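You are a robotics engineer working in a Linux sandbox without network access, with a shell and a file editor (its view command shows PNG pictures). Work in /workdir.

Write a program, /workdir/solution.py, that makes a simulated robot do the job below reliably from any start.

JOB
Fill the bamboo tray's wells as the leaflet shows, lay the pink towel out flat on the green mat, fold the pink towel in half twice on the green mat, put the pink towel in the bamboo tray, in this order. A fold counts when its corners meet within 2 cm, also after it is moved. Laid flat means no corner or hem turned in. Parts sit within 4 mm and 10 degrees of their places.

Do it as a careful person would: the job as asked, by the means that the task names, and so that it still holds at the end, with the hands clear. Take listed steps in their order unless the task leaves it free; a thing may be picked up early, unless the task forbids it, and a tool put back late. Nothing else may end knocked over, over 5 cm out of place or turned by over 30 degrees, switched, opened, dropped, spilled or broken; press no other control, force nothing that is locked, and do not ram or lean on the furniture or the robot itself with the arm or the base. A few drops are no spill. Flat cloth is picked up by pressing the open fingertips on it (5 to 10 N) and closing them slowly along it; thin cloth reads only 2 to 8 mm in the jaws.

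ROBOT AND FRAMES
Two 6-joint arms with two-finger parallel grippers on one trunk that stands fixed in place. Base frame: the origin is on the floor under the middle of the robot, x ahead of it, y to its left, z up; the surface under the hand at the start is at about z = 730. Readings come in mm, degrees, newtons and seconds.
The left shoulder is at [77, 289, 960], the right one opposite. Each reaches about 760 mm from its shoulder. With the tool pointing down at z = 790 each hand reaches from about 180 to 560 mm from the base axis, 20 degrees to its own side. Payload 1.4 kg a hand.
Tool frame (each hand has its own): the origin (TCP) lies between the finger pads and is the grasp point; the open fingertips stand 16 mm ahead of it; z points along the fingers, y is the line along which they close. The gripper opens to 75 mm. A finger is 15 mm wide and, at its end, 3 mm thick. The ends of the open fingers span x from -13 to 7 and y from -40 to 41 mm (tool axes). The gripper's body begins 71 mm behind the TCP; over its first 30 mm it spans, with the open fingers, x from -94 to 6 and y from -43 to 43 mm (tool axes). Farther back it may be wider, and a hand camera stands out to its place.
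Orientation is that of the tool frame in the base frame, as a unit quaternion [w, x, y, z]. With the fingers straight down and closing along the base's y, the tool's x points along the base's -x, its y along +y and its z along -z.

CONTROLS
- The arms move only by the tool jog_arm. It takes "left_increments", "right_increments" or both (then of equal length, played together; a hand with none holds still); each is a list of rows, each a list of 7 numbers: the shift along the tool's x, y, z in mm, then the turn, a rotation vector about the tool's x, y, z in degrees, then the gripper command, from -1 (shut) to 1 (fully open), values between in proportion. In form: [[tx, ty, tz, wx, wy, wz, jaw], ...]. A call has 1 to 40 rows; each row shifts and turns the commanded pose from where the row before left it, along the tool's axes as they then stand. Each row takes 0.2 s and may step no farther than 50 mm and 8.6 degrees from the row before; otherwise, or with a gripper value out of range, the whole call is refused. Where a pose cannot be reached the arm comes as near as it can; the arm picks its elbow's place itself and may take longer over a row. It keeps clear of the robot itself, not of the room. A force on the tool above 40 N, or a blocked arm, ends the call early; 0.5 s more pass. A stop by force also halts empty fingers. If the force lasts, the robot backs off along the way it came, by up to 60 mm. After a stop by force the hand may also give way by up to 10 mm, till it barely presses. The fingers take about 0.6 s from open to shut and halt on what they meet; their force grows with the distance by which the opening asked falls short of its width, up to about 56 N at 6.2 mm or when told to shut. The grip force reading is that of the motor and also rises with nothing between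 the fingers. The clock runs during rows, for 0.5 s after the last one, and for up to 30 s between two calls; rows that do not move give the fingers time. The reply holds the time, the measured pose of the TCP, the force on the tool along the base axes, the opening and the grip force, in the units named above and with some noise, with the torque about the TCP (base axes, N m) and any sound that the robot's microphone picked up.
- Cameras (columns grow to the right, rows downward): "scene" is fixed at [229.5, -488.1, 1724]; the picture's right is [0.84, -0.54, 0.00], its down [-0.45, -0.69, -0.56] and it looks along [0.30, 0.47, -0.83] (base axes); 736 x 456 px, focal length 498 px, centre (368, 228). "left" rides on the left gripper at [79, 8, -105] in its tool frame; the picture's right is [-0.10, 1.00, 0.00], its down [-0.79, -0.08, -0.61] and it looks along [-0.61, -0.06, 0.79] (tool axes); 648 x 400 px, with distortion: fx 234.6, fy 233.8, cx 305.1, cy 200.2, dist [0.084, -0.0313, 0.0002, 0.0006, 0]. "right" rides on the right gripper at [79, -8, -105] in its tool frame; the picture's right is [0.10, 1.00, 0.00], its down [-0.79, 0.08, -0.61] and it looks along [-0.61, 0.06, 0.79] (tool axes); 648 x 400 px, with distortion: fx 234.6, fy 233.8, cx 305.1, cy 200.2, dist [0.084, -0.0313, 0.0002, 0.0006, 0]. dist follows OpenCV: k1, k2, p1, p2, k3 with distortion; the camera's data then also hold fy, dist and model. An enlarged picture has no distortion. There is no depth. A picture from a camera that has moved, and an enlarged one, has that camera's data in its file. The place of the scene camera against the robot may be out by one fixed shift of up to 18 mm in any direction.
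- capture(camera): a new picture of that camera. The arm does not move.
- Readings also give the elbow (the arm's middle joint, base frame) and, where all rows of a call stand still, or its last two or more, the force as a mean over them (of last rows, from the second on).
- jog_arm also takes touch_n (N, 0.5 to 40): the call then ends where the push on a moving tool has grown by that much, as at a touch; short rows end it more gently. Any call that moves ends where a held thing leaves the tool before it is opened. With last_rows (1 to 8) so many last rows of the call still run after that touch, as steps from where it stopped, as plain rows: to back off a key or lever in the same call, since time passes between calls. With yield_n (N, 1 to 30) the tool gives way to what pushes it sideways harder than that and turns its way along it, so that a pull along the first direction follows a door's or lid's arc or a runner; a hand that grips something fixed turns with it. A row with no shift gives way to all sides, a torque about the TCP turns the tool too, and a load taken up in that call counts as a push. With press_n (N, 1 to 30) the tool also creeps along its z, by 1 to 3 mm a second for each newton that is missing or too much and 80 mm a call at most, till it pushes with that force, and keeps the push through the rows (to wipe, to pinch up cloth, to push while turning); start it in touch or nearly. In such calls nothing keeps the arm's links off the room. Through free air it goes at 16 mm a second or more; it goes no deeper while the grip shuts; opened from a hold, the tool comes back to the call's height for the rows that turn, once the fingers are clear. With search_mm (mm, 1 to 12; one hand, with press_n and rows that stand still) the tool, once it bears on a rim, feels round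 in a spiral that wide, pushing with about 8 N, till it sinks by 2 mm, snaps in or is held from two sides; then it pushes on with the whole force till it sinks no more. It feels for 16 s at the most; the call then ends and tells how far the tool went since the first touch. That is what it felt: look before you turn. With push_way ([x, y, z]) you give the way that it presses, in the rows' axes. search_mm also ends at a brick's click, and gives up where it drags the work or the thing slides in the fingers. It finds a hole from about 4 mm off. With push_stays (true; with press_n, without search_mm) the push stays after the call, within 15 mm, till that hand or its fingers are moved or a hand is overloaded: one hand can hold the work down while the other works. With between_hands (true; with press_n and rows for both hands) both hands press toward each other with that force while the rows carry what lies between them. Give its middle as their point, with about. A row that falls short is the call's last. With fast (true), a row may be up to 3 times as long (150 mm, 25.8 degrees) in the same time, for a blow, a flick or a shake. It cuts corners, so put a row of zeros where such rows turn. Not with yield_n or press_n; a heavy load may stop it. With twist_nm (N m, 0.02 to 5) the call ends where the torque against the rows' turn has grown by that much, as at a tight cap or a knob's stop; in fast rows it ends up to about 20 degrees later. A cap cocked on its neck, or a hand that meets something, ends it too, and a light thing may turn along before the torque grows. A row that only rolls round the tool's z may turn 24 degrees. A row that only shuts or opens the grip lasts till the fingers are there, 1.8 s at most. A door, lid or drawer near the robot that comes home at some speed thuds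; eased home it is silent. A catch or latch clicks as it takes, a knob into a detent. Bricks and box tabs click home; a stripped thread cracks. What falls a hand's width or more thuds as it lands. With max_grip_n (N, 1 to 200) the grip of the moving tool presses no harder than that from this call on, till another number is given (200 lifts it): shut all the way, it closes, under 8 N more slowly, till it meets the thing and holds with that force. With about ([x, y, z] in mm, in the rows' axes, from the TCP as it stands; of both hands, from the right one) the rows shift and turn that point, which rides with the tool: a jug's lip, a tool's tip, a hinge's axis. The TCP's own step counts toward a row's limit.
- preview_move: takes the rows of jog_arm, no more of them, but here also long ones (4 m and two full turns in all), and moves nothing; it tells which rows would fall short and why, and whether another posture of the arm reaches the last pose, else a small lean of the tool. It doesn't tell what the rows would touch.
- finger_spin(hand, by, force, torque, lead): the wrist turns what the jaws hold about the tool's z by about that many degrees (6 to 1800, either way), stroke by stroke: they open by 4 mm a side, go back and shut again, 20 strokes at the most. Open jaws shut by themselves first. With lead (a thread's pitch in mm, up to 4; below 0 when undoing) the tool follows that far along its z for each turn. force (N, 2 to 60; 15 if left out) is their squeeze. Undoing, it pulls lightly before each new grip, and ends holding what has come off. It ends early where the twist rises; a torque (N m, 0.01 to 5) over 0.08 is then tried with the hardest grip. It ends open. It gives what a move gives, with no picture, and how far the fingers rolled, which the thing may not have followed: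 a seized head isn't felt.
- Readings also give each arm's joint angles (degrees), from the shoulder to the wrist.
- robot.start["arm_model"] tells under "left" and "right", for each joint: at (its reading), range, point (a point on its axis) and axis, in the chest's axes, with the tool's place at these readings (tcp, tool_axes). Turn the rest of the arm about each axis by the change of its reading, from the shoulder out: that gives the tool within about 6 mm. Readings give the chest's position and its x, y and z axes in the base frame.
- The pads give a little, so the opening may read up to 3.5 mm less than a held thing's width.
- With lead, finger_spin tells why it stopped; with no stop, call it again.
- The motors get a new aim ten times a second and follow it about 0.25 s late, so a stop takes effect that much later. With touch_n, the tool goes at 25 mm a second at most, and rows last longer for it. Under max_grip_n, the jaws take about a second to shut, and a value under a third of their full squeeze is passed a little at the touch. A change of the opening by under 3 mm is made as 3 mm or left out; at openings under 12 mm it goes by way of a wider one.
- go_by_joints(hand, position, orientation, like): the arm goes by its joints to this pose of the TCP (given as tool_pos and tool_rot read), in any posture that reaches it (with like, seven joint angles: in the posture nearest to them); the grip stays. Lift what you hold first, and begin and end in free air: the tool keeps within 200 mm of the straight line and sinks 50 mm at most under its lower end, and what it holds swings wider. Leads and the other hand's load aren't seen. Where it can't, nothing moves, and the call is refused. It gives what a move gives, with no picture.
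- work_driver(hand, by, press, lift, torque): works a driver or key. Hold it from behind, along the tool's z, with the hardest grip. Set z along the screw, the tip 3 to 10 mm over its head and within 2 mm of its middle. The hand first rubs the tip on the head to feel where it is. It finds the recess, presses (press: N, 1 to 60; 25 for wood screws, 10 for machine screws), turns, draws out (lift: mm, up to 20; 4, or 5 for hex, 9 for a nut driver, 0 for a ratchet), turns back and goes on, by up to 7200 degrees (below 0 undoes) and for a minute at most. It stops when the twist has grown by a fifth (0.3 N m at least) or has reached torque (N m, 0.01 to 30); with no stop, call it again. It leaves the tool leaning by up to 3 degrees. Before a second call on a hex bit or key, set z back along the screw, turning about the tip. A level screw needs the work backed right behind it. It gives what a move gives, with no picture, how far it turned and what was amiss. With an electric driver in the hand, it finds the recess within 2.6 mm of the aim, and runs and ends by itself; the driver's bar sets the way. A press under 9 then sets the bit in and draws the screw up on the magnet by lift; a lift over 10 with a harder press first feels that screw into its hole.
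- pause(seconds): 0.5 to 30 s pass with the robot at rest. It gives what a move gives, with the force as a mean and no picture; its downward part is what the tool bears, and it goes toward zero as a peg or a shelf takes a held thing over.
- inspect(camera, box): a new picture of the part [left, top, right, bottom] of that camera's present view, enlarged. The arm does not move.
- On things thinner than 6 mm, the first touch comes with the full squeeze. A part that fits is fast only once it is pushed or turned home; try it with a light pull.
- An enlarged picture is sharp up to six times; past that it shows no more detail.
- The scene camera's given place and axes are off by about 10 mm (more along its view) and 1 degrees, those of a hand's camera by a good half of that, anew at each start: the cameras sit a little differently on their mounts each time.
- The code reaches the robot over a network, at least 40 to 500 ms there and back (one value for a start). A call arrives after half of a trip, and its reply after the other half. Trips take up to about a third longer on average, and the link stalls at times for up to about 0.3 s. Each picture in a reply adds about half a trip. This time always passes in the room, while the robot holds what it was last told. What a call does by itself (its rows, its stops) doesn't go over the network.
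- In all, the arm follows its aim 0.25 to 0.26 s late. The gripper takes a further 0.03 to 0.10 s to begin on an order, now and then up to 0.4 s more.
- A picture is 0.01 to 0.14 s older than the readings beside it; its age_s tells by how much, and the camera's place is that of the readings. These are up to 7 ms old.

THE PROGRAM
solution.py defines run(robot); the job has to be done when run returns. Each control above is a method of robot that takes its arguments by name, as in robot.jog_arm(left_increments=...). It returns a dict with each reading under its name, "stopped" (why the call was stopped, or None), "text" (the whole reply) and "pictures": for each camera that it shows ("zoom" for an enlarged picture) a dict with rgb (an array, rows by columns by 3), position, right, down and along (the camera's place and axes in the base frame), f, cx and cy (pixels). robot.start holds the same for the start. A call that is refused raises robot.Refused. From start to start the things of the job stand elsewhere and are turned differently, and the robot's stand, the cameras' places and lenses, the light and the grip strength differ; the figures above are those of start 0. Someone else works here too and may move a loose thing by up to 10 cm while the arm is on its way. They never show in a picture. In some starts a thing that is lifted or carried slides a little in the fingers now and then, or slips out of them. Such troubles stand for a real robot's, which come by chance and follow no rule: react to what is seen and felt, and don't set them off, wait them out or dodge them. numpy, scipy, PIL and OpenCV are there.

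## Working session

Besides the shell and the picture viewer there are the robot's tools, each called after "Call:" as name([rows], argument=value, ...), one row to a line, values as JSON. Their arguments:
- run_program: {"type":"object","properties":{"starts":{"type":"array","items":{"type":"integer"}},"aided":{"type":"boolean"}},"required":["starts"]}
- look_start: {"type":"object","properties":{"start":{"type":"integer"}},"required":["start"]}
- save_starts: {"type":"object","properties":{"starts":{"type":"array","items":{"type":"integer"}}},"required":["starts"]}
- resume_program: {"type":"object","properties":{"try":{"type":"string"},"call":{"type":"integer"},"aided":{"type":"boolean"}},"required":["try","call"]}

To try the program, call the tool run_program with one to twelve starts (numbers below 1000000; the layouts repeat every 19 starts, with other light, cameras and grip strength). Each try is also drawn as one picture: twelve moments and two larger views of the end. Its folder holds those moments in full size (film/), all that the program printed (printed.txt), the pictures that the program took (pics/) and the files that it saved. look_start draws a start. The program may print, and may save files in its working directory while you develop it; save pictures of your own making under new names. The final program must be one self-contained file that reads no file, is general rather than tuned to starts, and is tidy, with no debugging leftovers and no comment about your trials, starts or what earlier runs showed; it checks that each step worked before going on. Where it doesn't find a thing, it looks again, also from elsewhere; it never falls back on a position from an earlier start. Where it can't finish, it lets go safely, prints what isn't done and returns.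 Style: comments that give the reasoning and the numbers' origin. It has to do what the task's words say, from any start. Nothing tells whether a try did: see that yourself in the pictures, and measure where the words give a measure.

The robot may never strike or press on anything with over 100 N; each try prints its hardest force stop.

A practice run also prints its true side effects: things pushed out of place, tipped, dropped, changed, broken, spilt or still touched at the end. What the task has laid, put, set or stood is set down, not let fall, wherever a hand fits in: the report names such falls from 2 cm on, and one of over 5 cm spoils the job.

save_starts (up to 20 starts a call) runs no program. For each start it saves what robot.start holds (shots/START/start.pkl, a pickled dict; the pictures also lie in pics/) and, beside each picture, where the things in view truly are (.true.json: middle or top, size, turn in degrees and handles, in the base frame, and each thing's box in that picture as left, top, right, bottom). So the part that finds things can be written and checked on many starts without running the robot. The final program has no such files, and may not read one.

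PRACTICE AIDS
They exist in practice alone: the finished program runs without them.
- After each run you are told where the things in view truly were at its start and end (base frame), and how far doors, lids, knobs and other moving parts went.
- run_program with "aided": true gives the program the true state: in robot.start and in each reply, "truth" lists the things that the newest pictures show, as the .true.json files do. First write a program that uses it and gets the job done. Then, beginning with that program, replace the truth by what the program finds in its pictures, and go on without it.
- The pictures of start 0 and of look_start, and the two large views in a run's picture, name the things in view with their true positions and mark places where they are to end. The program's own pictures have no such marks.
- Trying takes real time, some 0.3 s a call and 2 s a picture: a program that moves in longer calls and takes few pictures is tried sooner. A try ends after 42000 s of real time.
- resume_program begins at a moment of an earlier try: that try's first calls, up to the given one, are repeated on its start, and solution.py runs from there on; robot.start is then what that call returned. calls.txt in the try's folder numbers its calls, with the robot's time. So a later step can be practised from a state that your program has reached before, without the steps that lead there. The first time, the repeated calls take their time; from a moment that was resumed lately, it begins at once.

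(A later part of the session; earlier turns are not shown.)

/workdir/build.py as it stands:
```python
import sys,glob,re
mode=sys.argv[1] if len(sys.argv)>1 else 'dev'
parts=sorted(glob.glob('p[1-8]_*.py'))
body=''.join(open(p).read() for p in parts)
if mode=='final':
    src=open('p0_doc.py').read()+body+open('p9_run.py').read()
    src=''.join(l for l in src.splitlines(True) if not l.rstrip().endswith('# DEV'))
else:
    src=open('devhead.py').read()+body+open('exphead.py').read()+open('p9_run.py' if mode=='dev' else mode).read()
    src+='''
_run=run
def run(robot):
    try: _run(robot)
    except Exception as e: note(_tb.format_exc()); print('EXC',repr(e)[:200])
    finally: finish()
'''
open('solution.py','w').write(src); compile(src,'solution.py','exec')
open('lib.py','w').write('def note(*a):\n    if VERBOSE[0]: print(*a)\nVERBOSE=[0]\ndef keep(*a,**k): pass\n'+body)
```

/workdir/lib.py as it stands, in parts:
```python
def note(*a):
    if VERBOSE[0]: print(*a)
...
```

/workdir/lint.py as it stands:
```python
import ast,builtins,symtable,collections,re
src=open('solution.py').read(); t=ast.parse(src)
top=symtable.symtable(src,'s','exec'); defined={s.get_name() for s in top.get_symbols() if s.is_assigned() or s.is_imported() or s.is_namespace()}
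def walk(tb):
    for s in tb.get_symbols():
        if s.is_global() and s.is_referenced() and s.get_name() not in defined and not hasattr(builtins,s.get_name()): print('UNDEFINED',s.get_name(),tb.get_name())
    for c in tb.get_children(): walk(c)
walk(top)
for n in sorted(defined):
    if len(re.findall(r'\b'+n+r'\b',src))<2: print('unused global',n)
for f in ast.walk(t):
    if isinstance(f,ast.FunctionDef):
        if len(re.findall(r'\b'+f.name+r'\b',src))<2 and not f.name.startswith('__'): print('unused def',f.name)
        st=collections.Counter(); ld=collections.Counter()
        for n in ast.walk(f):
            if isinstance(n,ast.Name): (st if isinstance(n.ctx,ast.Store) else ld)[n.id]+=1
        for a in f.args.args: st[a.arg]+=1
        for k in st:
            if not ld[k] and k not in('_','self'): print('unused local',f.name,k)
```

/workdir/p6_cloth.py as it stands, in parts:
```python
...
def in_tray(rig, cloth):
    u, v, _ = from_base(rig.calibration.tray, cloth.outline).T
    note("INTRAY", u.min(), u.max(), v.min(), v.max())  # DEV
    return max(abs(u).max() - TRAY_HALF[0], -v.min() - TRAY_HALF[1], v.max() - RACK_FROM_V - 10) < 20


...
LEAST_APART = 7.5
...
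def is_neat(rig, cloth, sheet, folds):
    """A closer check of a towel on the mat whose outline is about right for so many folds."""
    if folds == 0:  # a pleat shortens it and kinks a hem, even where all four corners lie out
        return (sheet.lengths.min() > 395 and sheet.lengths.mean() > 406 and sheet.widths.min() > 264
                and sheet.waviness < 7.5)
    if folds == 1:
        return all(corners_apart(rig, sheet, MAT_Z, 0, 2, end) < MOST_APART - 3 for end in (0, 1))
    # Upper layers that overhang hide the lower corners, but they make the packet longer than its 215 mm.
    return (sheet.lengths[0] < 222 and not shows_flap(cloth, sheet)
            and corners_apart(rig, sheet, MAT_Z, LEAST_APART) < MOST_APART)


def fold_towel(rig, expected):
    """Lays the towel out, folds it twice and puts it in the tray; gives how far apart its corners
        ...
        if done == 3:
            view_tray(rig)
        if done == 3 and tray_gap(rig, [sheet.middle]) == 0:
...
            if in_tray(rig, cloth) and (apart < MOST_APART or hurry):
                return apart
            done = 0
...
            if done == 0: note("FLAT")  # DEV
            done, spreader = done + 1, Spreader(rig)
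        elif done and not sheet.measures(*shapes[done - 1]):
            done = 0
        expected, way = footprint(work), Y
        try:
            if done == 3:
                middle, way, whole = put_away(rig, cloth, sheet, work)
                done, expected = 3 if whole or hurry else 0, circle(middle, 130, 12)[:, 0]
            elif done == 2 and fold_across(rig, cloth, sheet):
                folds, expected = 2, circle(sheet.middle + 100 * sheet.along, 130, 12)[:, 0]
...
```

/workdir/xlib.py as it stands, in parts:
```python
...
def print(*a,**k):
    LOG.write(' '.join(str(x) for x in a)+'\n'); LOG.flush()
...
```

```bash
cd /workdir && python3 - <<'E'
def sub(f,a,b):
    s=open(f).read(); assert s.count(a)==1,(f,a,s.count(a)); open(f,'w').write(s.replace(a,b))
f='p6_cloth.py'
sub(f,'''LEAST_APART)
            if in_tray(rig, cloth) and''','''LEAST_APART)
            print(f"In the tray, the corners are {apart:.0f} mm apart." if apart < math.inf
                  else "In the tray, not all corners can be seen.")
            if in_tray(rig, cloth) and''')
sub(f,'''            if done == 0: note("FLAT")  # DEV
''','''            if done == 0: note("FLAT")  # DEV
            print(("The towel lies flat.", "It is folded once.", "It is folded twice.")[done])
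''')
E
python3 build.py final; python3 lint.py; sed -n '/^def fold_towel/,/^# ----/p' solution.py; cp solution.py final_112.txt
```

```text
def fold_towel(rig, expected):
    """Lays the towel out, folds it twice and puts it in the tray; gives how far apart its corners
    are there. It is looked at after every move, and its outline tells whether to go on, to try that
    move again, or to undo the folds and begin anew."""
    # Bounds of the long and the short sides and of a corner's gap after each step. A fold that is
    # 2 cm off makes the outline 1 cm larger. The loose ones tell a poor fold from a heap.
    shapes = (((390, 430), (258, 290), 13), ((385, 430), (122, 158), 18), ((185, 240), (122, 175), 30))
    loose_packet = (160, 270), (100, 200), 50
    done, folds, way = 0, 0, Y  # steps that have worked; folds made, well or poorly
    spreader = Spreader(rig)
    for hand in HANDS:  # told only to shut, the jaws often halt on the ridge with a fifth of that
        rig.grip({hand: FULL_OPENING}, max_grip_n=50)
    for moves_left in range(MOST_MOVES, 0, -1):
        cloth = see_towel(rig, expected, 2**folds)
        sheet, work = Sheet(cloth, way), work_frame(rig)
        hurry = moves_left < 10  # starting anew takes up to ten moves
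        if done == 3:
            view_tray(rig)
        if done == 3 and tray_gap(rig, [sheet.middle]) == 0:
            apart = corners_apart(rig, sheet, TRAY_FLOOR_Z, LEAST_APART)
            print(f"In the tray, the corners are {apart:.0f} mm apart." if apart < math.inf
                  else "In the tray, not all corners can be seen.")
            if in_tray(rig, cloth) and (apart < MOST_APART or hurry):
                return apart
            done = 0
        elif done < 3 and sheet.measures(*shapes[done]) and (hurry or is_neat(rig, cloth, sheet, done)):
            print(("The towel lies flat.", "It is folded once.", "It is folded twice.")[done])
            done, spreader = done + 1, Spreader(rig)
        elif done and not sheet.measures(*shapes[done - 1]):
            done = 0
        expected, way = footprint(work), Y
        try:
            if done == 3:
                middle, way, whole = put_away(rig, cloth, sheet, work)
                done, expected = 3 if whole or hurry else 0, circle(middle, 130, 12)[:, 0]
            elif done == 2 and fold_across(rig, cloth, sheet):
                folds, expected = 2, circle(sheet.middle + 100 * sheet.along, 130, 12)[:, 0]
            elif done == 1 and fold_along(rig, cloth, sheet, work):
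                folds, expected = 1, expected[:28] + 25 * toward(work[2])
            elif folds and sheet.measures(*loose_packet) and unfold(rig, cloth, sheet, work):
                done, folds, expected = 0, 1, expected[:28]
            else:
                spreader.move(cloth, work, folds == 1)
                done = folds = 0
        except Trouble as trouble:
            print(f"A move was broken off ({trouble}); the next look shows what has come of it.")
        release(rig)
    raise Trouble("the towel does not come to lie as it should")


# ---------------------------------------------------------------------------------------------
```

Call:
run_program(starts=[189,190,191,192,193,194,195,196,197,198,199,200])

```text
start 189: the program ran to its end; ended at 628 s after 309 calls; force stops 0; side effects: none; picture: runs/112_start189/film.png
truly, at the start (base frame, mm): base coat bottle middle [385.0, -205.0, 772.0], turned -90.0 degrees; colour coat bottle middle [320.0, -155.0, 772.0], turned -90.0 degrees; gloss coat bottle middle [255.0, -105.0, 772.0], turned -90.0 degrees; nail oil bottle middle [390.0, -105.0, 772.0], turned -90.0 degrees; sanding block middle [250.0, -203.0, 772.0], turned -90.0 degrees; pink towel middle [319.0, 370.0, 753.0], its own corners [[370.0, 462.0, 733.0], [262.0, 378.0, 732.0], [214.0, 286.0, 733.0], [482.0, 399.0, 733.0]], 31% lying open; green mat top [460.0, 165.0, 730.0], turned 90.0 degrees; bamboo tray top [323.0, -155.0, 735.0], turned -90.0 degrees; bamboo tray middle [350.0, -155.0, 743.0], turned -90.0 degrees; swatch stick middle [424.0, -368.0, 748.0], turned 89.0 degrees; leaflet middle [703.0, 114.0, 863.0], turned -105.0 degrees; swatch stick middle [458.0, -368.0, 748.0], turned 90.0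 degrees; swatch stick middle [491.0, -368.0, 748.0], turned 91.0 degrees
truly, at the end (base frame, mm): base coat bottle middle [486.0, -77.0, 775.0], turned -90.0 degrees; colour coat bottle middle [486.0, -118.0, 775.0], turned -90.0 degrees; gloss coat bottle middle [487.0, -158.0, 775.0], turned -94.0 degrees; nail oil bottle middle [486.0, -197.0, 775.0], turned -89.0 degrees; sanding block middle [486.0, -236.0, 775.0], turned -90.0 degrees; pink towel middle [343.0, -154.0, 748.0], its own corners [[442.0, -87.0, 740.0], [446.0, -83.0, 745.0], [430.0, -86.0, 756.0], [434.0, -96.0, 738.0]], 26% lying open; green mat top [460.0, 165.0, 730.0], turned 90.0 degrees; bamboo tray top [324.0, -155.0, 735.0], turned -90.0 degrees; swatch stick middle [424.0, -368.0, 748.0], turned 89.0 degrees; swatch stick middle [458.0, -368.0, 748.0], turned 90.0 degrees; swatch stick middle [491.0, -368.0, 748.0], turned 91.0 degrees; stick rest middle [510.0, -370.0, 737.0], turned -90.0 degrees; swatch stick middle [529.0, -368.0, 748.0], turned 89.0 degrees; bamboo tray middle [350.0, -155.0, 743.0], turned -90.0 degrees; fan stand middle [475.0, -585.0, 762.0], turned -90.0 degrees; swatch stick middle [563.0, -368.0, 748.0], turned 90.0 degrees
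The towel lies flat.
It is folded once.
It is folded twice.
In the tray, the corners are 17 mm apart.
The job is done.

start 190: the program ran to its end; ended at 5122 s after 2253 calls; force stops 0; side effects: none; picture: runs/112_start190/film.png
truly, at the start (base frame, mm): base coat bottle middle [485.0, -305.0, 772.0], turned -90.0 degrees; colour coat bottle middle [420.0, -255.0, 772.0], turned -90.0 degrees; gloss coat bottle middle [355.0, -205.0, 772.0], turned -90.0 degrees; nail oil bottle middle [490.0, -205.0, 772.0], turned -90.0 degrees; sanding block middle [350.0, -303.0, 772.0], turned -90.0 degrees; pink towel middle [453.0, 240.0, 753.0], its own corners [[498.0, 336.0, 733.0], [398.0, 247.0, 733.0], [351.0, 171.0, 733.0], [616.0, 284.0, 733.0]], 30% lying open; green mat top [560.0, 65.0, 730.0], turned 90.0 degrees; bamboo tray top [423.0, -255.0, 735.0], turned -90.0 degrees; swatch stick middle [524.0, -468.0, 748.0], turned 89.0 degrees; swatch stick middle [558.0, -468.0, 748.0], turned 90.0 degrees; bamboo tray middle [450.0, -255.0, 743.0], turned -90.0 degrees; swatch stick middle [591.0, -468.0, 748.0], turned 91.0 degrees; stick rest middle [610.0, -470.0, 737.0], turned -90.0 degrees
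truly, at the end (base frame, mm): base coat bottle middle [587.0, -176.0, 775.0], turned -88.0 degrees; colour coat bottle middle [586.0, -217.0, 775.0], turned -90.0 degrees; gloss coat bottle middle [585.0, -257.0, 775.0], turned -90.0 degrees; nail oil bottle middle [587.0, -297.0, 775.0], turned -90.0 degrees; sanding block middle [585.0, -334.0, 775.0], turned -90.0 degrees; pink towel middle [436.0, -232.0, 748.0], its own corners [[535.0, -193.0, 758.0], [539.0, -181.0, 740.0], [550.0, -183.0, 743.0], [548.0, -187.0, 748.0]], 26% lying open; green mat top [560.0, 65.0, 730.0], turned 90.0 degrees; bamboo tray top [423.0, -255.0, 735.0], turned -90.0 degrees; swatch stick middle [524.0, -468.0, 748.0], turned 89.0 degrees; bamboo tray middle [450.0, -255.0, 743.0], turned -90.0 degrees; swatch stick middle [558.0, -468.0, 748.0], turned 90.0 degrees; swatch stick middle [591.0, -468.0, 748.0], turned 91.0 degrees; stick rest middle [610.0, -470.0, 737.0], turned -90.0 degrees; swatch stick middle [629.0, -468.0, 748.0], turned 89.0 degrees
The towel lies flat.
It is folded once.
The towel lies flat.
It is folded once.
It is folded twice.
The towel lies flat.
It is folded once.
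The towel lies flat.
It is folded once.
It is folded twice.
In the tray, the corners are 19 mm apart.
The towel lies flat.
It is folded once.
The towel lies flat.
It is folded once.
The towel lies flat.
It is folded once.
It is folded twice.
In the tray, the corners are 21 mm apart.
The towel lies flat.
It is folded once.
It is folded twice.
The towel lies flat.
It is folded once.
It is folded twice.
In the tray, the corners are 20 mm apart.
The towel lies flat.
It is folded once.
It is folded twice.
In the tray, the corners are 19 mm apart.
The job is done.

start 191: the program ran to its end; ended at 575 s after 335 calls; force stops 0; side effects: none; picture: runs/112_start191/film.png
truly, at the start (base frame, mm): base coat bottle middle [385.0, -205.0, 772.0], turned -90.0 degrees; colour coat bottle middle [320.0, -155.0, 772.0], turned -90.0 degrees; gloss coat bottle middle [255.0, -105.0, 772.0], turned -90.0 degrees; nail oil bottle middle [390.0, -105.0, 772.0], turned -90.0 degrees; sanding block middle [250.0, -203.0, 772.0], turned -90.0 degrees; pink towel middle [406.0, 389.0, 754.0], its own corners [[463.0, 478.0, 733.0], [352.0, 400.0, 733.0], [303.0, 321.0, 733.0], [552.0, 417.0, 733.0]], 27% lying open; green mat top [460.0, 165.0, 730.0], turned 90.0 degrees; bamboo tray top [324.0, -155.0, 735.0], turned -90.0 degrees; bamboo tray middle [350.0, -155.0, 743.0], turned -90.0 degrees; swatch stick middle [424.0, -368.0, 748.0], turned 89.0 degrees; leaflet middle [697.0, 117.0, 863.0], turned -89.0 degrees; swatch stick middle [458.0, -368.0, 748.0], turned 90.0 degrees; swatch stick middle [492.0, -368.0, 748.0], turned 91.0 degrees
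truly, at the end (base frame, mm): base coat bottle middle [487.0, -76.0, 775.0], turned -91.0 degrees; colour coat bottle middle [486.0, -117.0, 775.0], turned -90.0 degrees; gloss coat bottle middle [486.0, -157.0, 775.0], turned -90.0 degrees; nail oil bottle middle [487.0, -197.0, 775.0], turned -90.0 degrees; sanding block middle [486.0, -235.0, 775.0], turned -89.0 degrees; pink towel middle [343.0, -152.0, 747.0], its own corners [[436.0, -76.0, 742.0], [444.0, -76.0, 750.0], [430.0, -81.0, 756.0], [427.0, -83.0, 738.0]], 26% lying open; green mat top [460.0, 165.0, 730.0], turned 90.0 degrees; bamboo tray top [324.0, -155.0, 735.0], turned -90.0 degrees; swatch stick middle [424.0, -368.0, 748.0], turned 89.0 degrees; swatch stick middle [458.0, -368.0, 748.0], turned 90.0 degrees; swatch stick middle [492.0, -368.0, 748.0], turned 91.0 degrees; stick rest middle [510.0, -370.0, 737.0], turned -90.0 degrees; swatch stick middle [529.0, -368.0, 748.0], turned 89.0 degrees; bamboo tray middle [350.0, -155.0, 743.0], turned -90.0 degrees; fan stand middle [475.0, -585.0, 762.0], turned -90.0 degrees; swatch stick middle [563.0, -368.0, 748.0], turned 90.0 degrees
The towel lies flat.
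It is folded once.
It is folded twice.
In the tray, the corners are 15 mm apart.
The job is done.

start 192: the program ran to its end; ended at 1527 s after 754 calls; force stops 0; side effects: none; picture: runs/112_start192/film.png
truly, at the start (base frame, mm): base coat bottle middle [435.0, -405.0, 772.0], turned -90.0 degrees; colour coat bottle middle [370.0, -355.0, 772.0], turned -90.0 degrees; gloss coat bottle middle [305.0, -305.0, 772.0], turned -90.0 degrees; nail oil bottle middle [440.0, -305.0, 772.0], turned -90.0 degrees; sanding block middle [300.0, -403.0, 772.0], turned -90.0 degrees; pink towel middle [510.0, 143.0, 754.0], its own corners [[581.0, 228.0, 733.0], [466.0, 157.0, 733.0], [403.0, 98.0, 735.0], [661.0, 161.0, 738.0]], 28% lying open; green mat top [510.0, -35.0, 730.0], turned 90.0 degrees; bamboo tray top [373.0, -355.0, 735.0], turned -90.0 degrees; swatch stick middle [474.0, -568.0, 748.0], turned 89.0 degrees; bamboo tray middle [400.0, -355.0, 743.0], turned -90.0 degrees; swatch stick middle [508.0, -568.0, 748.0], turned 90.0 degrees; swatch stick middle [541.0, -568.0, 748.0], turned 91.0 degrees; stick rest middle [560.0, -570.0, 737.0], turned -90.0 degrees
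truly, at the end (base frame, mm): base coat bottle middle [535.0, -278.0, 775.0], turned -90.0 degrees; colour coat bottle middle [535.0, -317.0, 775.0], turned -90.0 degrees; gloss coat bottle middle [537.0, -357.0, 775.0], turned -90.0 degrees; nail oil bottle middle [537.0, -398.0, 775.0], turned -90.0 degrees; sanding block middle [536.0, -436.0, 775.0], turned -90.0 degrees; pink towel middle [389.0, -350.0, 747.0], its own corners [[492.0, -285.0, 743.0], [491.0, -283.0, 752.0], [485.0, -289.0, 758.0], [486.0, -292.0, 738.0]], 27% lying open; green mat top [510.0, -35.0, 730.0], turned 90.0 degrees; bamboo tray top [374.0, -355.0, 735.0], turned -90.0 degrees; bamboo tray middle [400.0, -355.0, 743.0], turned -90.0 degrees; swatch stick middle [474.0, -568.0, 748.0], turned 89.0 degrees; swatch stick middle [508.0, -568.0, 748.0], turned 90.0 degrees; swatch stick middle [541.0, -568.0, 748.0], turned 91.0 degrees; stick rest middle [560.0, -570.0, 737.0], turned -90.0 degrees; swatch stick middle [579.0, -568.0, 748.0], turned 89.0 degrees
The towel lies flat.
It is folded once.
The towel lies flat.
It is folded once.
It is folded twice.
In the tray, the corners are 8 mm apart.
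The job is done.

start 193: the program ran to its end; ended at 1288 s after 627 calls; force stops 0; side effects: none; picture: runs/112_start193/film.png
truly, at the start (base frame, mm): base coat bottle middle [485.0, -405.0, 772.0], turned -90.0 degrees; colour coat bottle middle [420.0, -355.0, 772.0], turned -90.0 degrees; gloss coat bottle middle [355.0, -305.0, 772.0], turned -90.0 degrees; nail oil bottle middle [490.0, -305.0, 772.0], turned -90.0 degrees; sanding block middle [350.0, -403.0, 772.0], turned -90.0 degrees; pink towel middle [564.0, 188.0, 754.0], its own corners [[634.0, 271.0, 733.0], [517.0, 205.0, 734.0], [454.0, 159.0, 733.0], [714.0, 190.0, 733.0]], 27% lying open; green mat top [560.0, -35.0, 730.0], turned 90.0 degrees; bamboo tray top [423.0, -355.0, 735.0], turned -90.0 degrees; bamboo tray middle [450.0, -355.0, 743.0], turned -90.0 degrees
truly, at the end (base frame, mm): base coat bottle middle [587.0, -277.0, 775.0], turned -90.0 degrees; colour coat bottle middle [587.0, -317.0, 775.0], turned -90.0 degrees; gloss coat bottle middle [587.0, -357.0, 775.0], turned -90.0 degrees; nail oil bottle middle [585.0, -397.0, 775.0], turned -92.0 degrees; sanding block middle [587.0, -436.0, 775.0], turned -90.0 degrees; pink towel middle [439.0, -348.0, 747.0], its own corners [[531.0, -285.0, 738.0], [532.0, -287.0, 756.0], [546.0, -282.0, 747.0], [538.0, -279.0, 743.0]], 26% lying open; green mat top [560.0, -35.0, 730.0], turned 90.0 degrees; bamboo tray top [424.0, -355.0, 735.0], turned -90.0 degrees; bamboo tray middle [450.0, -355.0, 743.0], turned -90.0 degrees; swatch stick middle [524.0, -568.0, 748.0], turned 89.0 degrees; swatch stick middle [558.0, -568.0, 748.0], turned 90.0 degrees; swatch stick middle [591.0, -568.0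, 748.0], turned 91.0 degrees
A move was broken off (the way is out of the left arm's reach); the next look shows what has come of it.
The towel lies flat.
It is folded once.
The towel lies flat.
It is folded once.
The towel lies flat.
It is folded once.
It is folded twice.
In the tray, the corners are 14 mm apart.
The job is done.

start 194: the program ran to its end; ended at 530 s after 306 calls; force stops 0; side effects: none; picture: runs/112_start194/film.png
truly, at the start (base frame, mm): base coat bottle middle [378.0, -283.0, 772.0], turned -175.0 degrees; colour coat bottle middle [422.0, -214.0, 772.0], turned -175.0 degrees; gloss coat bottle middle [466.0, -145.0, 772.0], turned -175.0 degrees; nail oil bottle middle [479.0, -279.0, 772.0], turned -175.0 degrees; sanding block middle [368.0, -149.0, 772.0], turned -175.0 degrees; pink towel middle [493.0, 240.0, 751.0], its own corners [[572.0, 317.0, 733.0], [453.0, 256.0, 732.0], [382.0, 179.0, 733.0], [642.0, 247.0, 733.0]], 29% lying open; green mat top [510.0, 15.0, 730.0], turned 90.0 degrees; bamboo tray top [423.0, -217.0, 735.0], turned -175.0 degrees; swatch stick middle [474.0, -518.0, 748.0], turned 89.0 degrees; swatch stick middle [508.0, -518.0, 748.0], turned 90.0 degrees; bamboo tray middle [425.0, -244.0, 743.0], turned -175.0 degrees; swatch stick middle [542.0, -518.0, 748.0], turned 91.0 degrees; stick rest middle [560.0, -520.0, 737.0], turned -90.0 degrees; swatch stick middle [579.0, -518.0, 748.0], turned 89.0 degrees; swatch stick middle [613.0, -518.0, 748.0], turned 90.0 degrees
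truly, at the end (base frame, mm): base coat bottle middle [515.0, -373.0, 775.0], turned -175.0 degrees; colour coat bottle middle [474.0, -376.0, 775.0], turned -175.0 degrees; gloss coat bottle middle [434.0, -380.0, 775.0], turned -175.0 degrees; nail oil bottle middle [396.0, -384.0, 775.0], turned -175.0 degrees; sanding block middle [357.0, -386.0, 775.0], turned -175.0 degrees; pink towel middle [424.0, -229.0, 747.0], its own corners [[498.0, -326.0, 743.0], [500.0, -328.0, 749.0], [496.0, -316.0, 756.0], [491.0, -323.0, 738.0]], 26% lying open; green mat top [510.0, 15.0, 730.0], turned 90.0 degrees; bamboo tray top [423.0, -218.0, 735.0], turned -175.0 degrees; bamboo tray middle [425.0, -244.0, 743.0], turned -175.0 degrees; swatch stick middle [474.0, -518.0, 748.0], turned 89.0 degrees; swatch stick middle [508.0, -518.0, 748.0], turned 90.0 degrees; swatch stick middle [542.0, -518.0, 748.0], turned 91.0 degrees; stick rest middle [560.0, -520.0, 737.0], turned -90.0 degrees; swatch stick middle [579.0, -518.0, 748.0], turned 89.0 degrees; swatch stick middle [613.0, -518.0, 748.0], turned 90.0 degrees
The towel lies flat.
It is folded once.
It is folded twice.
In the tray, the corners are 12 mm apart.
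The job is done.

start 195: the program ran to its end; ended at 2487 s after 1049 calls; force stops 0; side effects: none; picture: runs/112_start195/film.png
truly, at the start (base frame, mm): base coat bottle middle [461.0, -335.0, 772.0], turned -175.0 degrees; colour coat bottle middle [506.0, -266.0, 772.0], turned -175.0 degrees; gloss coat bottle middle [550.0, -197.0, 772.0], turned -175.0 degrees; nail oil bottle middle [561.0, -332.0, 772.0], turned -175.0 degrees; sanding block middle [452.0, -200.0, 772.0], turned -175.0 degrees; pink towel middle [548.0, 156.0, 753.0], its own corners [[587.0, 258.0, 733.0], [492.0, 160.0, 733.0], [445.0, 90.0, 733.0], [692.0, 205.0, 734.0]], 28% lying open; green mat top [560.0, -35.0, 730.0], turned 90.0 degrees; bamboo tray top [506.0, -270.0, 735.0], turned -175.0 degrees; swatch stick middle [524.0, -568.0, 748.0], turned 89.0 degrees; bamboo tray middle [508.0, -296.0, 743.0], turned -175.0 degrees; swatch stick middle [558.0, -568.0, 748.0], turned 90.0 degrees; swatch stick middle [591.0, -568.0, 748.0], turned 91.0 degrees; stick rest middle [610.0, -570.0, 737.0], turned -90.0 degrees
truly, at the end (base frame, mm): base coat bottle middle [597.0, -426.0, 775.0], turned -179.0 degrees; colour coat bottle middle [556.0, -428.0, 775.0], turned -175.0 degrees; gloss coat bottle middle [518.0, -432.0, 775.0], turned -175.0 degrees; nail oil bottle middle [478.0, -435.0, 775.0], turned -176.0 degrees; sanding block middle [439.0, -439.0, 775.0], turned -175.0 degrees; pink towel middle [524.0, -289.0, 748.0], its own corners [[596.0, -388.0, 751.0], [597.0, -385.0, 745.0], [591.0, -382.0, 738.0], [590.0, -374.0, 756.0]], 26% lying open; green mat top [560.0, -35.0, 730.0], turned 90.0 degrees; bamboo tray top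 [506.0, -270.0, 735.0], turned -175.0 degrees; bamboo tray middle [508.0, -296.0, 743.0], turned -175.0 degrees; swatch stick middle [524.0, -568.0, 748.0], turned 89.0 degrees; swatch stick middle [558.0, -568.0, 748.0], turned 90.0 degrees; swatch stick middle [591.0, -568.0, 748.0], turned 91.0 degrees
The towel lies flat.
It is folded once.
The towel lies flat.
It is folded once.
It is folded twice.
In the tray, the corners are 15 mm apart.
The job is done.

start 196: the program ran to its end; ended at 1512 s after 754 calls; force stops 0; side effects: none; picture: runs/112_start196/film.png
truly, at the start (base frame, mm): base coat bottle middle [535.0, -405.0, 772.0], turned -90.0 degrees; colour coat bottle middle [470.0, -355.0, 772.0], turned -90.0 degrees; gloss coat bottle middle [405.0, -305.0, 772.0], turned -90.0 degrees; nail oil bottle middle [540.0, -305.0, 772.0], turned -90.0 degrees; sanding block middle [400.0, -403.0, 772.0], turned -90.0 degrees; pink towel middle [584.0, 148.0, 753.0], its own corners [[656.0, 228.0, 733.0], [540.0, 166.0, 733.0], [472.0, 119.0, 733.0], [735.0, 155.0, 733.0]], 28% lying open; green mat top [610.0, -35.0, 730.0], turned 90.0 degrees; bamboo tray top [473.0, -355.0, 735.0], turned -90.0 degrees; swatch stick middle [574.0, -568.0, 748.0], turned 89.0 degrees; swatch stick middle [608.0, -568.0, 748.0], turned 90.0 degrees; bamboo tray middle [500.0, -355.0, 743.0], turned -90.0 degrees; swatch stick middle [641.0, -568.0, 748.0], turned 91.0 degrees; stick rest middle [660.0, -570.0, 737.0], turned -90.0 degrees
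truly, at the end (base frame, mm): base coat bottle middle [636.0, -277.0, 775.0], turned -91.0 degrees; colour coat bottle middle [635.0, -317.0, 775.0], turned -90.0 degrees; gloss coat bottle middle [635.0, -357.0, 775.0], turned -90.0 degrees; nail oil bottle middle [637.0, -398.0, 775.0], turned -90.0 degrees; sanding block middle [637.0, -435.0, 775.0], turned -90.0 degrees; pink towel middle [494.0, -345.0, 747.0], its own corners [[593.0, -282.0, 749.0], [598.0, -281.0, 744.0], [591.0, -288.0, 738.0], [588.0, -288.0, 757.0]], 26% lying open; green mat top [610.0, -35.0, 730.0], turned 90.0 degrees; bamboo tray top [474.0, -355.0, 735.0], turned -90.0 degrees; bamboo tray middle [500.0, -355.0, 743.0], turned -90.0 degrees; swatch stick middle [574.0, -568.0, 748.0], turned 89.0 degrees
The towel lies flat.
It is folded once.
It is folded twice.
The towel lies flat.
It is folded once.
The towel lies flat.
It is folded once.
The towel lies flat.
It is folded once.
It is folded twice.
In the tray, the corners are 13 mm apart.
The job is done.

start 197: the program ran to its end; ended at 971 s after 437 calls; force stops 0; side effects: none; picture: runs/112_start197/film.png
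truly, at the start (base frame, mm): base coat bottle middle [501.0, -246.0, 772.0], turned -76.0 degrees; colour coat bottle middle [426.0, -213.0, 772.0], turned -76.0 degrees; gloss coat bottle middle [351.0, -181.0, 772.0], turned -76.0 degrees; nail oil bottle middle [481.0, -147.0, 772.0], turned -76.0 degrees; sanding block middle [370.0, -277.0, 772.0], turned -76.0 degrees; pink towel middle [501.0, 300.0, 754.0], its own corners [[580.0, 366.0, 733.0], [452.0, 322.0, 733.0], [381.0, 274.0, 733.0], [647.0, 277.0, 737.0]], 26% lying open; green mat top [560.0, 65.0, 730.0], turned 90.0 degrees; bamboo tray top [429.0, -212.0, 735.0], turned -76.0 degrees; swatch stick middle [524.0, -468.0, 748.0], turned 89.0 degrees; swatch stick middle [558.0, -468.0, 748.0], turned 90.0 degrees; swatch stick middle [592.0, -468.0, 748.0], turned 91.0 degrees; bamboo tray middle [455.0, -206.0, 743.0], turned -76.0 degrees; stick rest middle [610.0, -470.0, 737.0], turned -90.0 degrees; swatch stick middle [629.0, -468.0, 748.0], turned 89.0 degrees
truly, at the end (base frame, mm): base coat bottle middle [567.0, -98.0, 775.0], turned -76.0 degrees; colour coat bottle middle [577.0, -136.0, 775.0], turned -75.0 degrees; gloss coat bottle middle [587.0, -175.0, 775.0], turned -76.0 degrees; nail oil bottle middle [598.0, -213.0, 775.0], turned -77.0 degrees; sanding block middle [608.0, -250.0, 775.0], turned -76.0 degrees; pink towel middle [446.0, -203.0, 747.0], its own corners [[516.0, -123.0, 761.0], [521.0, -119.0, 738.0], [527.0, -110.0, 743.0], [528.0, -114.0, 750.0]], 27% lying open; green mat top [560.0, 65.0, 730.0], turned 90.0 degrees; bamboo tray top [430.0, -212.0, 735.0], turned -76.0 degrees; swatch stick middle [524.0, -468.0, 748.0], turned 89.0 degrees;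 swatch stick middle [558.0, -468.0, 748.0], turned 90.0 degrees; bamboo tray middle [455.0, -206.0, 743.0], turned -76.0 degrees; swatch stick middle [592.0, -468.0, 748.0], turned 91.0 degrees; stick rest middle [610.0, -470.0, 737.0], turned -90.0 degrees; swatch stick middle [629.0, -468.0, 748.0], turned 89.0 degrees
The towel lies flat.
It is folded once.
The towel lies flat.
It is folded once.
It is folded twice.
In the tray, the corners are 18 mm apart.
The job is done.

start 198: the program ran to its end; ended at 2381 s after 1044 calls; force stops 0; side effects: none; picture: runs/112_start198/film.png
truly, at the start (base frame, mm): base coat bottle middle [435.0, -128.0, 772.0], turned 161.0 degrees; colour coat bottle middle [504.0, -82.0, 772.0], turned 161.0 degrees; gloss coat bottle middle [572.0, -37.0, 772.0], turned 161.0 degrees; nail oil bottle middle [528.0, -165.0, 772.0], turned 161.0 degrees; sanding block middle [481.0, -1.0, 772.0], turned 161.0 degrees; pink towel middle [535.0, 327.0, 752.0], its own corners [[610.0, 407.0, 733.0], [486.0, 353.0, 734.0], [418.0, 314.0, 733.0], [690.0, 313.0, 734.0]], 29% lying open; green mat top [560.0, 115.0, 730.0], turned 90.0 degrees; bamboo tray top [503.0, -86.0, 735.0], turned 161.0 degrees; swatch stick middle [524.0, -418.0, 748.0], turned 89.0 degrees; swatch stick middle [558.0, -418.0, 748.0], turned 90.0 degrees; swatch stick middle [592.0, -418.0, 748.0], turned 91.0 degrees; stick rest middle [610.0, -420.0, 737.0], turned -90.0 degrees; swatch stick middle [629.0, -418.0, 748.0], turned 89.0 degrees; bamboo tray middle [494.0, -111.0, 743.0], turned 161.0 degrees; fan stand middle [575.0, -635.0, 762.0], turned -90.0 degrees; swatch stick middle [663.0, -418.0, 748.0], turned 90.0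 degrees
truly, at the end (base frame, mm): base coat bottle middle [524.0, -266.0, 775.0], turned 161.0 degrees; colour coat bottle middle [487.0, -252.0, 775.0], turned 161.0 degrees; gloss coat bottle middle [448.0, -239.0, 775.0], turned 160.0 degrees; nail oil bottle middle [409.0, -226.0, 775.0], turned 161.0 degrees; sanding block middle [375.0, -214.0, 775.0], turned 161.0 degrees; pink towel middle [501.0, -101.0, 747.0], its own corners [[530.0, -220.0, 746.0], [517.0, -223.0, 744.0], [518.0, -214.0, 738.0], [525.0, -212.0, 759.0]], 27% lying open; green mat top [560.0, 115.0, 730.0], turned 90.0 degrees; bamboo tray top [503.0, -86.0, 735.0], turned 161.0 degrees; swatch stick middle [524.0, -418.0, 748.0], turned 89.0 degrees; swatch stick middle [558.0, -418.0, 748.0], turned 90.0 degrees; swatch stick middle [592.0, -418.0, 748.0], turned 91.0 degrees; bamboo tray middle [494.0, -111.0, 743.0], turned 161.0 degrees; stick rest middle [610.0, -420.0, 737.0], turned -90.0 degrees; swatch stick middle [629.0, -418.0, 748.0], turned 89.0 degrees
The towel lies flat.
It is folded once.
The towel lies flat.
It is folded once.
It is folded twice.
In the tray, the corners are 15 mm apart.
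The job is done.

start 199: the program ran to its end; ended at 636 s after 307 calls; force stops 0; side effects: none; picture: runs/112_start199/film.png
truly, at the start (base frame, mm): base coat bottle middle [435.0, -355.0, 772.0], turned -90.0 degrees; colour coat bottle middle [370.0, -305.0, 772.0], turned -90.0 degrees; gloss coat bottle middle [305.0, -255.0, 772.0], turned -90.0 degrees; nail oil bottle middle [440.0, -255.0, 772.0], turned -90.0 degrees; sanding block middle [300.0, -353.0, 772.0], turned -90.0 degrees; pink towel middle [430.0, 200.0, 755.0], its own corners [[479.0, 296.0, 733.0], [383.0, 202.0, 733.0], [327.0, 128.0, 733.0], [563.0, 257.0, 733.0]], 27% lying open; green mat top [510.0, 15.0, 730.0], turned 90.0 degrees; bamboo tray top [373.0, -305.0, 735.0], turned -90.0 degrees; swatch stick middle [474.0, -518.0, 748.0], turned 89.0 degrees; bamboo tray middle [400.0, -305.0, 743.0], turned -90.0 degrees; swatch stick middle [508.0, -518.0, 748.0], turned 90.0 degrees; swatch stick middle [541.0, -518.0, 748.0], turned 91.0 degrees; stick rest middle [560.0, -520.0, 737.0], turned -90.0 degrees; swatch stick middle [579.0, -518.0, 748.0], turned 89.0 degrees
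truly, at the end (base frame, mm): base coat bottle middle [537.0, -227.0, 775.0], turned -89.0 degrees; colour coat bottle middle [537.0, -268.0, 775.0], turned -90.0 degrees; gloss coat bottle middle [537.0, -307.0, 775.0], turned -90.0 degrees; nail oil bottle middle [537.0, -347.0, 775.0], turned -90.0 degrees; sanding block middle [535.0, -385.0, 775.0], turned -90.0 degrees; pink towel middle [385.0, -299.0, 747.0], its own corners [[485.0, -235.0, 743.0], [488.0, -237.0, 755.0], [480.0, -237.0, 759.0], [482.0, -239.0, 738.0]], 27% lying open; green mat top [510.0, 15.0, 730.0], turned 90.0 degrees; bamboo tray top [374.0, -305.0, 735.0], turned -90.0 degrees; bamboo tray middle [400.0, -305.0, 743.0], turned -90.0 degrees; swatch stick middle [474.0, -518.0, 748.0], turned 89.0 degrees; swatch stick middle [508.0, -518.0, 748.0], turned 90.0 degrees; swatch stick middle [541.0, -518.0, 748.0], turned 91.0 degrees; stick rest middle [560.0, -520.0, 737.0], turned -90.0 degrees; swatch stick middle [579.0, -518.0, 748.0], turned 89.0 degrees; swatch stick middle [613.0, -518.0, 748.0], turned 90.0 degrees
The towel lies flat.
It is folded once.
It is folded twice.
In the tray, the corners are 9 mm apart.
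The job is done.

start 200: the program ran to its end; ended at 543 s after 313 calls; force stops 0; side effects: none; picture: runs/112_start200/film.png
truly, at the start (base frame, mm): base coat bottle middle [385.0, -305.0, 772.0], turned -90.0 degrees; colour coat bottle middle [320.0, -255.0, 772.0], turned -90.0 degrees; gloss coat bottle middle [255.0, -205.0, 772.0], turned -90.0 degrees; nail oil bottle middle [390.0, -205.0, 772.0], turned -90.0 degrees; sanding block middle [250.0, -303.0, 772.0], turned -90.0 degrees; pink towel middle [464.0, 267.0, 753.0], its own corners [[515.0, 359.0, 733.0], [412.0, 275.0, 733.0], [356.0, 193.0, 733.0], [628.0, 304.0, 733.0]], 31% lying open; green mat top [460.0, 65.0, 730.0], turned 90.0 degrees; bamboo tray top [323.0, -255.0, 735.0], turned -90.0 degrees; bamboo tray middle [350.0, -255.0, 743.0], turned -90.0 degrees; leaflet middle [680.0, 59.0, 863.0], turned -105.0 degrees; swatch stick middle [424.0, -468.0, 748.0], turned 89.0 degrees; swatch stick middle [458.0, -468.0, 748.0], turned 90.0 degrees; swatch stick middle [491.0, -468.0, 748.0], turned 91.0 degrees
truly, at the end (base frame, mm): base coat bottle middle [485.0, -178.0, 775.0], turned -90.0 degrees; colour coat bottle middle [486.0, -218.0, 775.0], turned -90.0 degrees; gloss coat bottle middle [486.0, -258.0, 775.0], turned -90.0 degrees; nail oil bottle middle [487.0, -297.0, 775.0], turned -93.0 degrees; sanding block middle [486.0, -335.0, 775.0], turned -89.0 degrees; pink towel middle [342.0, -253.0, 747.0], its own corners [[430.0, -178.0, 742.0], [445.0, -179.0, 750.0], [429.0, -181.0, 758.0], [424.0, -183.0, 738.0]], 27% lying open; green mat top [460.0, 65.0, 730.0], turned 90.0 degrees; bamboo tray top [324.0, -255.0, 735.0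], turned -90.0 degrees; swatch stick middle [424.0, -468.0, 748.0], turned 89.0 degrees; bamboo tray middle [350.0, -255.0, 743.0], turned -90.0 degrees; swatch stick middle [458.0, -468.0, 748.0], turned 90.0 degrees; swatch stick middle [491.0, -468.0, 748.0], turned 91.0 degrees; stick rest middle [510.0, -470.0, 737.0], turned -90.0 degrees; swatch stick middle [529.0, -468.0, 748.0], turned 89.0 degrees; swatch stick middle [563.0, -468.0, 748.0], turned 90.0 degrees; swatch stick middle [596.0, -468.0, 748.0], turned 91.0 degrees
The towel lies flat.
It is folded once.
It is folded twice.
In the tray, the corners are 17 mm apart.
The job is done.
```

```bash
cd /workdir && ls runs/112_start200 runs/112_start200/film | head -40; cat > ends.py <<'E'
import numpy as np,itertools
C={189:[[442,-87,740],[446,-83,745],[430,-86,756],[434,-96,738]],
190:[[535,-193,758],[539,-181,740],[550,-183,743],[548,-187,748]],
191:[[436,-76,742],[444,-76,750],[430,-81,756],[427,-83,738]],
192:[[492,-285,743],[491,-283,752],[485,-289,758],[486,-292,738]],
193:[[531,-285,738],[532,-287,756],[546,-282,747],[538,-279,743]],
194:[[498,-326,743],[500,-328,749],[496,-316,756],[491,-323,738]],
195:[[596,-388,751],[597,-385,745],[591,-382,738],[590,-374,756]],
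196:[[593,-282,749],[598,-281,744],[591,-288,738],[588,-288,757]],
197:[[516,-123,761],[521,-119,738],[527,-110,743],[528,-114,750]],
198:[[530,-220,746],[517,-223,744],[518,-214,738],[525,-212,759]],
199:[[485,-235,743],[488,-237,755],[480,-237,759],[482,-239,738]],
200:[[430,-178,742],[445,-179,750],[429,-181,758],[424,-183,738]]}
for s,c in C.items():
    c=np.array(c,float); o=np.argsort(c[:,2]); c=c[o]
    d=np.linalg.norm(c[:,None,:2]-c[None,:,:2],axis=-1); d3=np.linalg.norm(c[:,None]-c[None],axis=-1)
    print(s,'max xy %.1f'%d.max(),'| L1-L2 %.1f L3-L4 %.1f L1-L4 %.1f L2-L3 %.1f'%(d[0,1],d[2,3],d[0,3],d[1,2]),'| 3D max %.1f'%d3.max(),'L1-L4 %.1f'%d3[0,3],'to mean %.1f'%np.linalg.norm(c-c.mean(0),axis=1).max())
E
python3 ends.py
```

```text
runs/112_start200:
calls.txt
film
film.png
pics
printed.txt
solution.py

runs/112_start200/film:
00_0s.png
01_31s.png
02_56s.png
03_82s.png
04_109s.png
05_139s.png
06_166s.png
07_210s.png
08_275s.png
09_345s.png
10_437s.png
11_543s.png
189 max xy 17.7 | L1-L2 12.0 L3-L4 16.3 L1-L4 10.8 L2-L3 5.7 | 3D max 21.0 L1-L4 21.0 to mean 13.9
190 max xy 18.0 | L1-L2 11.2 L3-L4 14.3 L1-L4 12.6 L2-L3 4.5 | 3D max 23.5 L1-L4 22.0 to mean 15.1
191 max xy 18.4 | L1-L2 11.4 L3-L4 14.9 L1-L4 3.6 L2-L3 8.0 | 3D max 22.0 L1-L4 18.4 to mean 11.9
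192 max xy 10.3 | L1-L2 9.2 L3-L4 8.5 L1-L4 3.2 L2-L3 2.2 | 3D max 20.2 L1-L4 20.2 to mean 11.1
193 max xy 15.3 | L1-L2 9.2 L3-L4 14.9 L1-L4 2.2 L2-L3 8.5 | 3D max 18.1 L1-L4 18.1 to mean 11.7
194 max xy 12.6 | L1-L2 7.6 L3-L4 12.6 L1-L4 8.6 L2-L3 2.8 | 3D max 19.9 L1-L4 19.9 to mean 12.0
195 max xy 15.2 | L1-L2 6.7 L3-L4 15.2 L1-L4 8.1 L2-L3 3.2 | 3D max 19.7 L1-L4 19.7 to mean 12.4
196 max xy 12.2 | L1-L2 9.9 L3-L4 7.8 L1-L4 3.0 L2-L3 5.1 | 3D max 19.2 L1-L4 19.2 to mean 11.4
197 max xy 17.0 | L1-L2 10.8 L3-L4 15.0 L1-L4 6.4 L2-L3 4.1 | 3D max 24.8 L1-L4 23.9 to mean 16.1
198 max xy 13.6 | L1-L2 9.1 L3-L4 9.4 L1-L4 7.3 L2-L3 13.3 | 3D max 22.2 L1-L4 22.2 to mean 13.6
199 max xy 8.0 | L1-L2 5.0 L3-L4 8.0 L1-L4 2.8 L2-L3 3.6 | 3D max 21.2 L1-L4 21.2 to mean 11.1
200 max xy 21.4 | L1-L2 7.8 L3-L4 16.1 L1-L4 5.4 L2-L3 15.0 | 3D max 24.5 L1-L4 20.7 to mean 13.4
```

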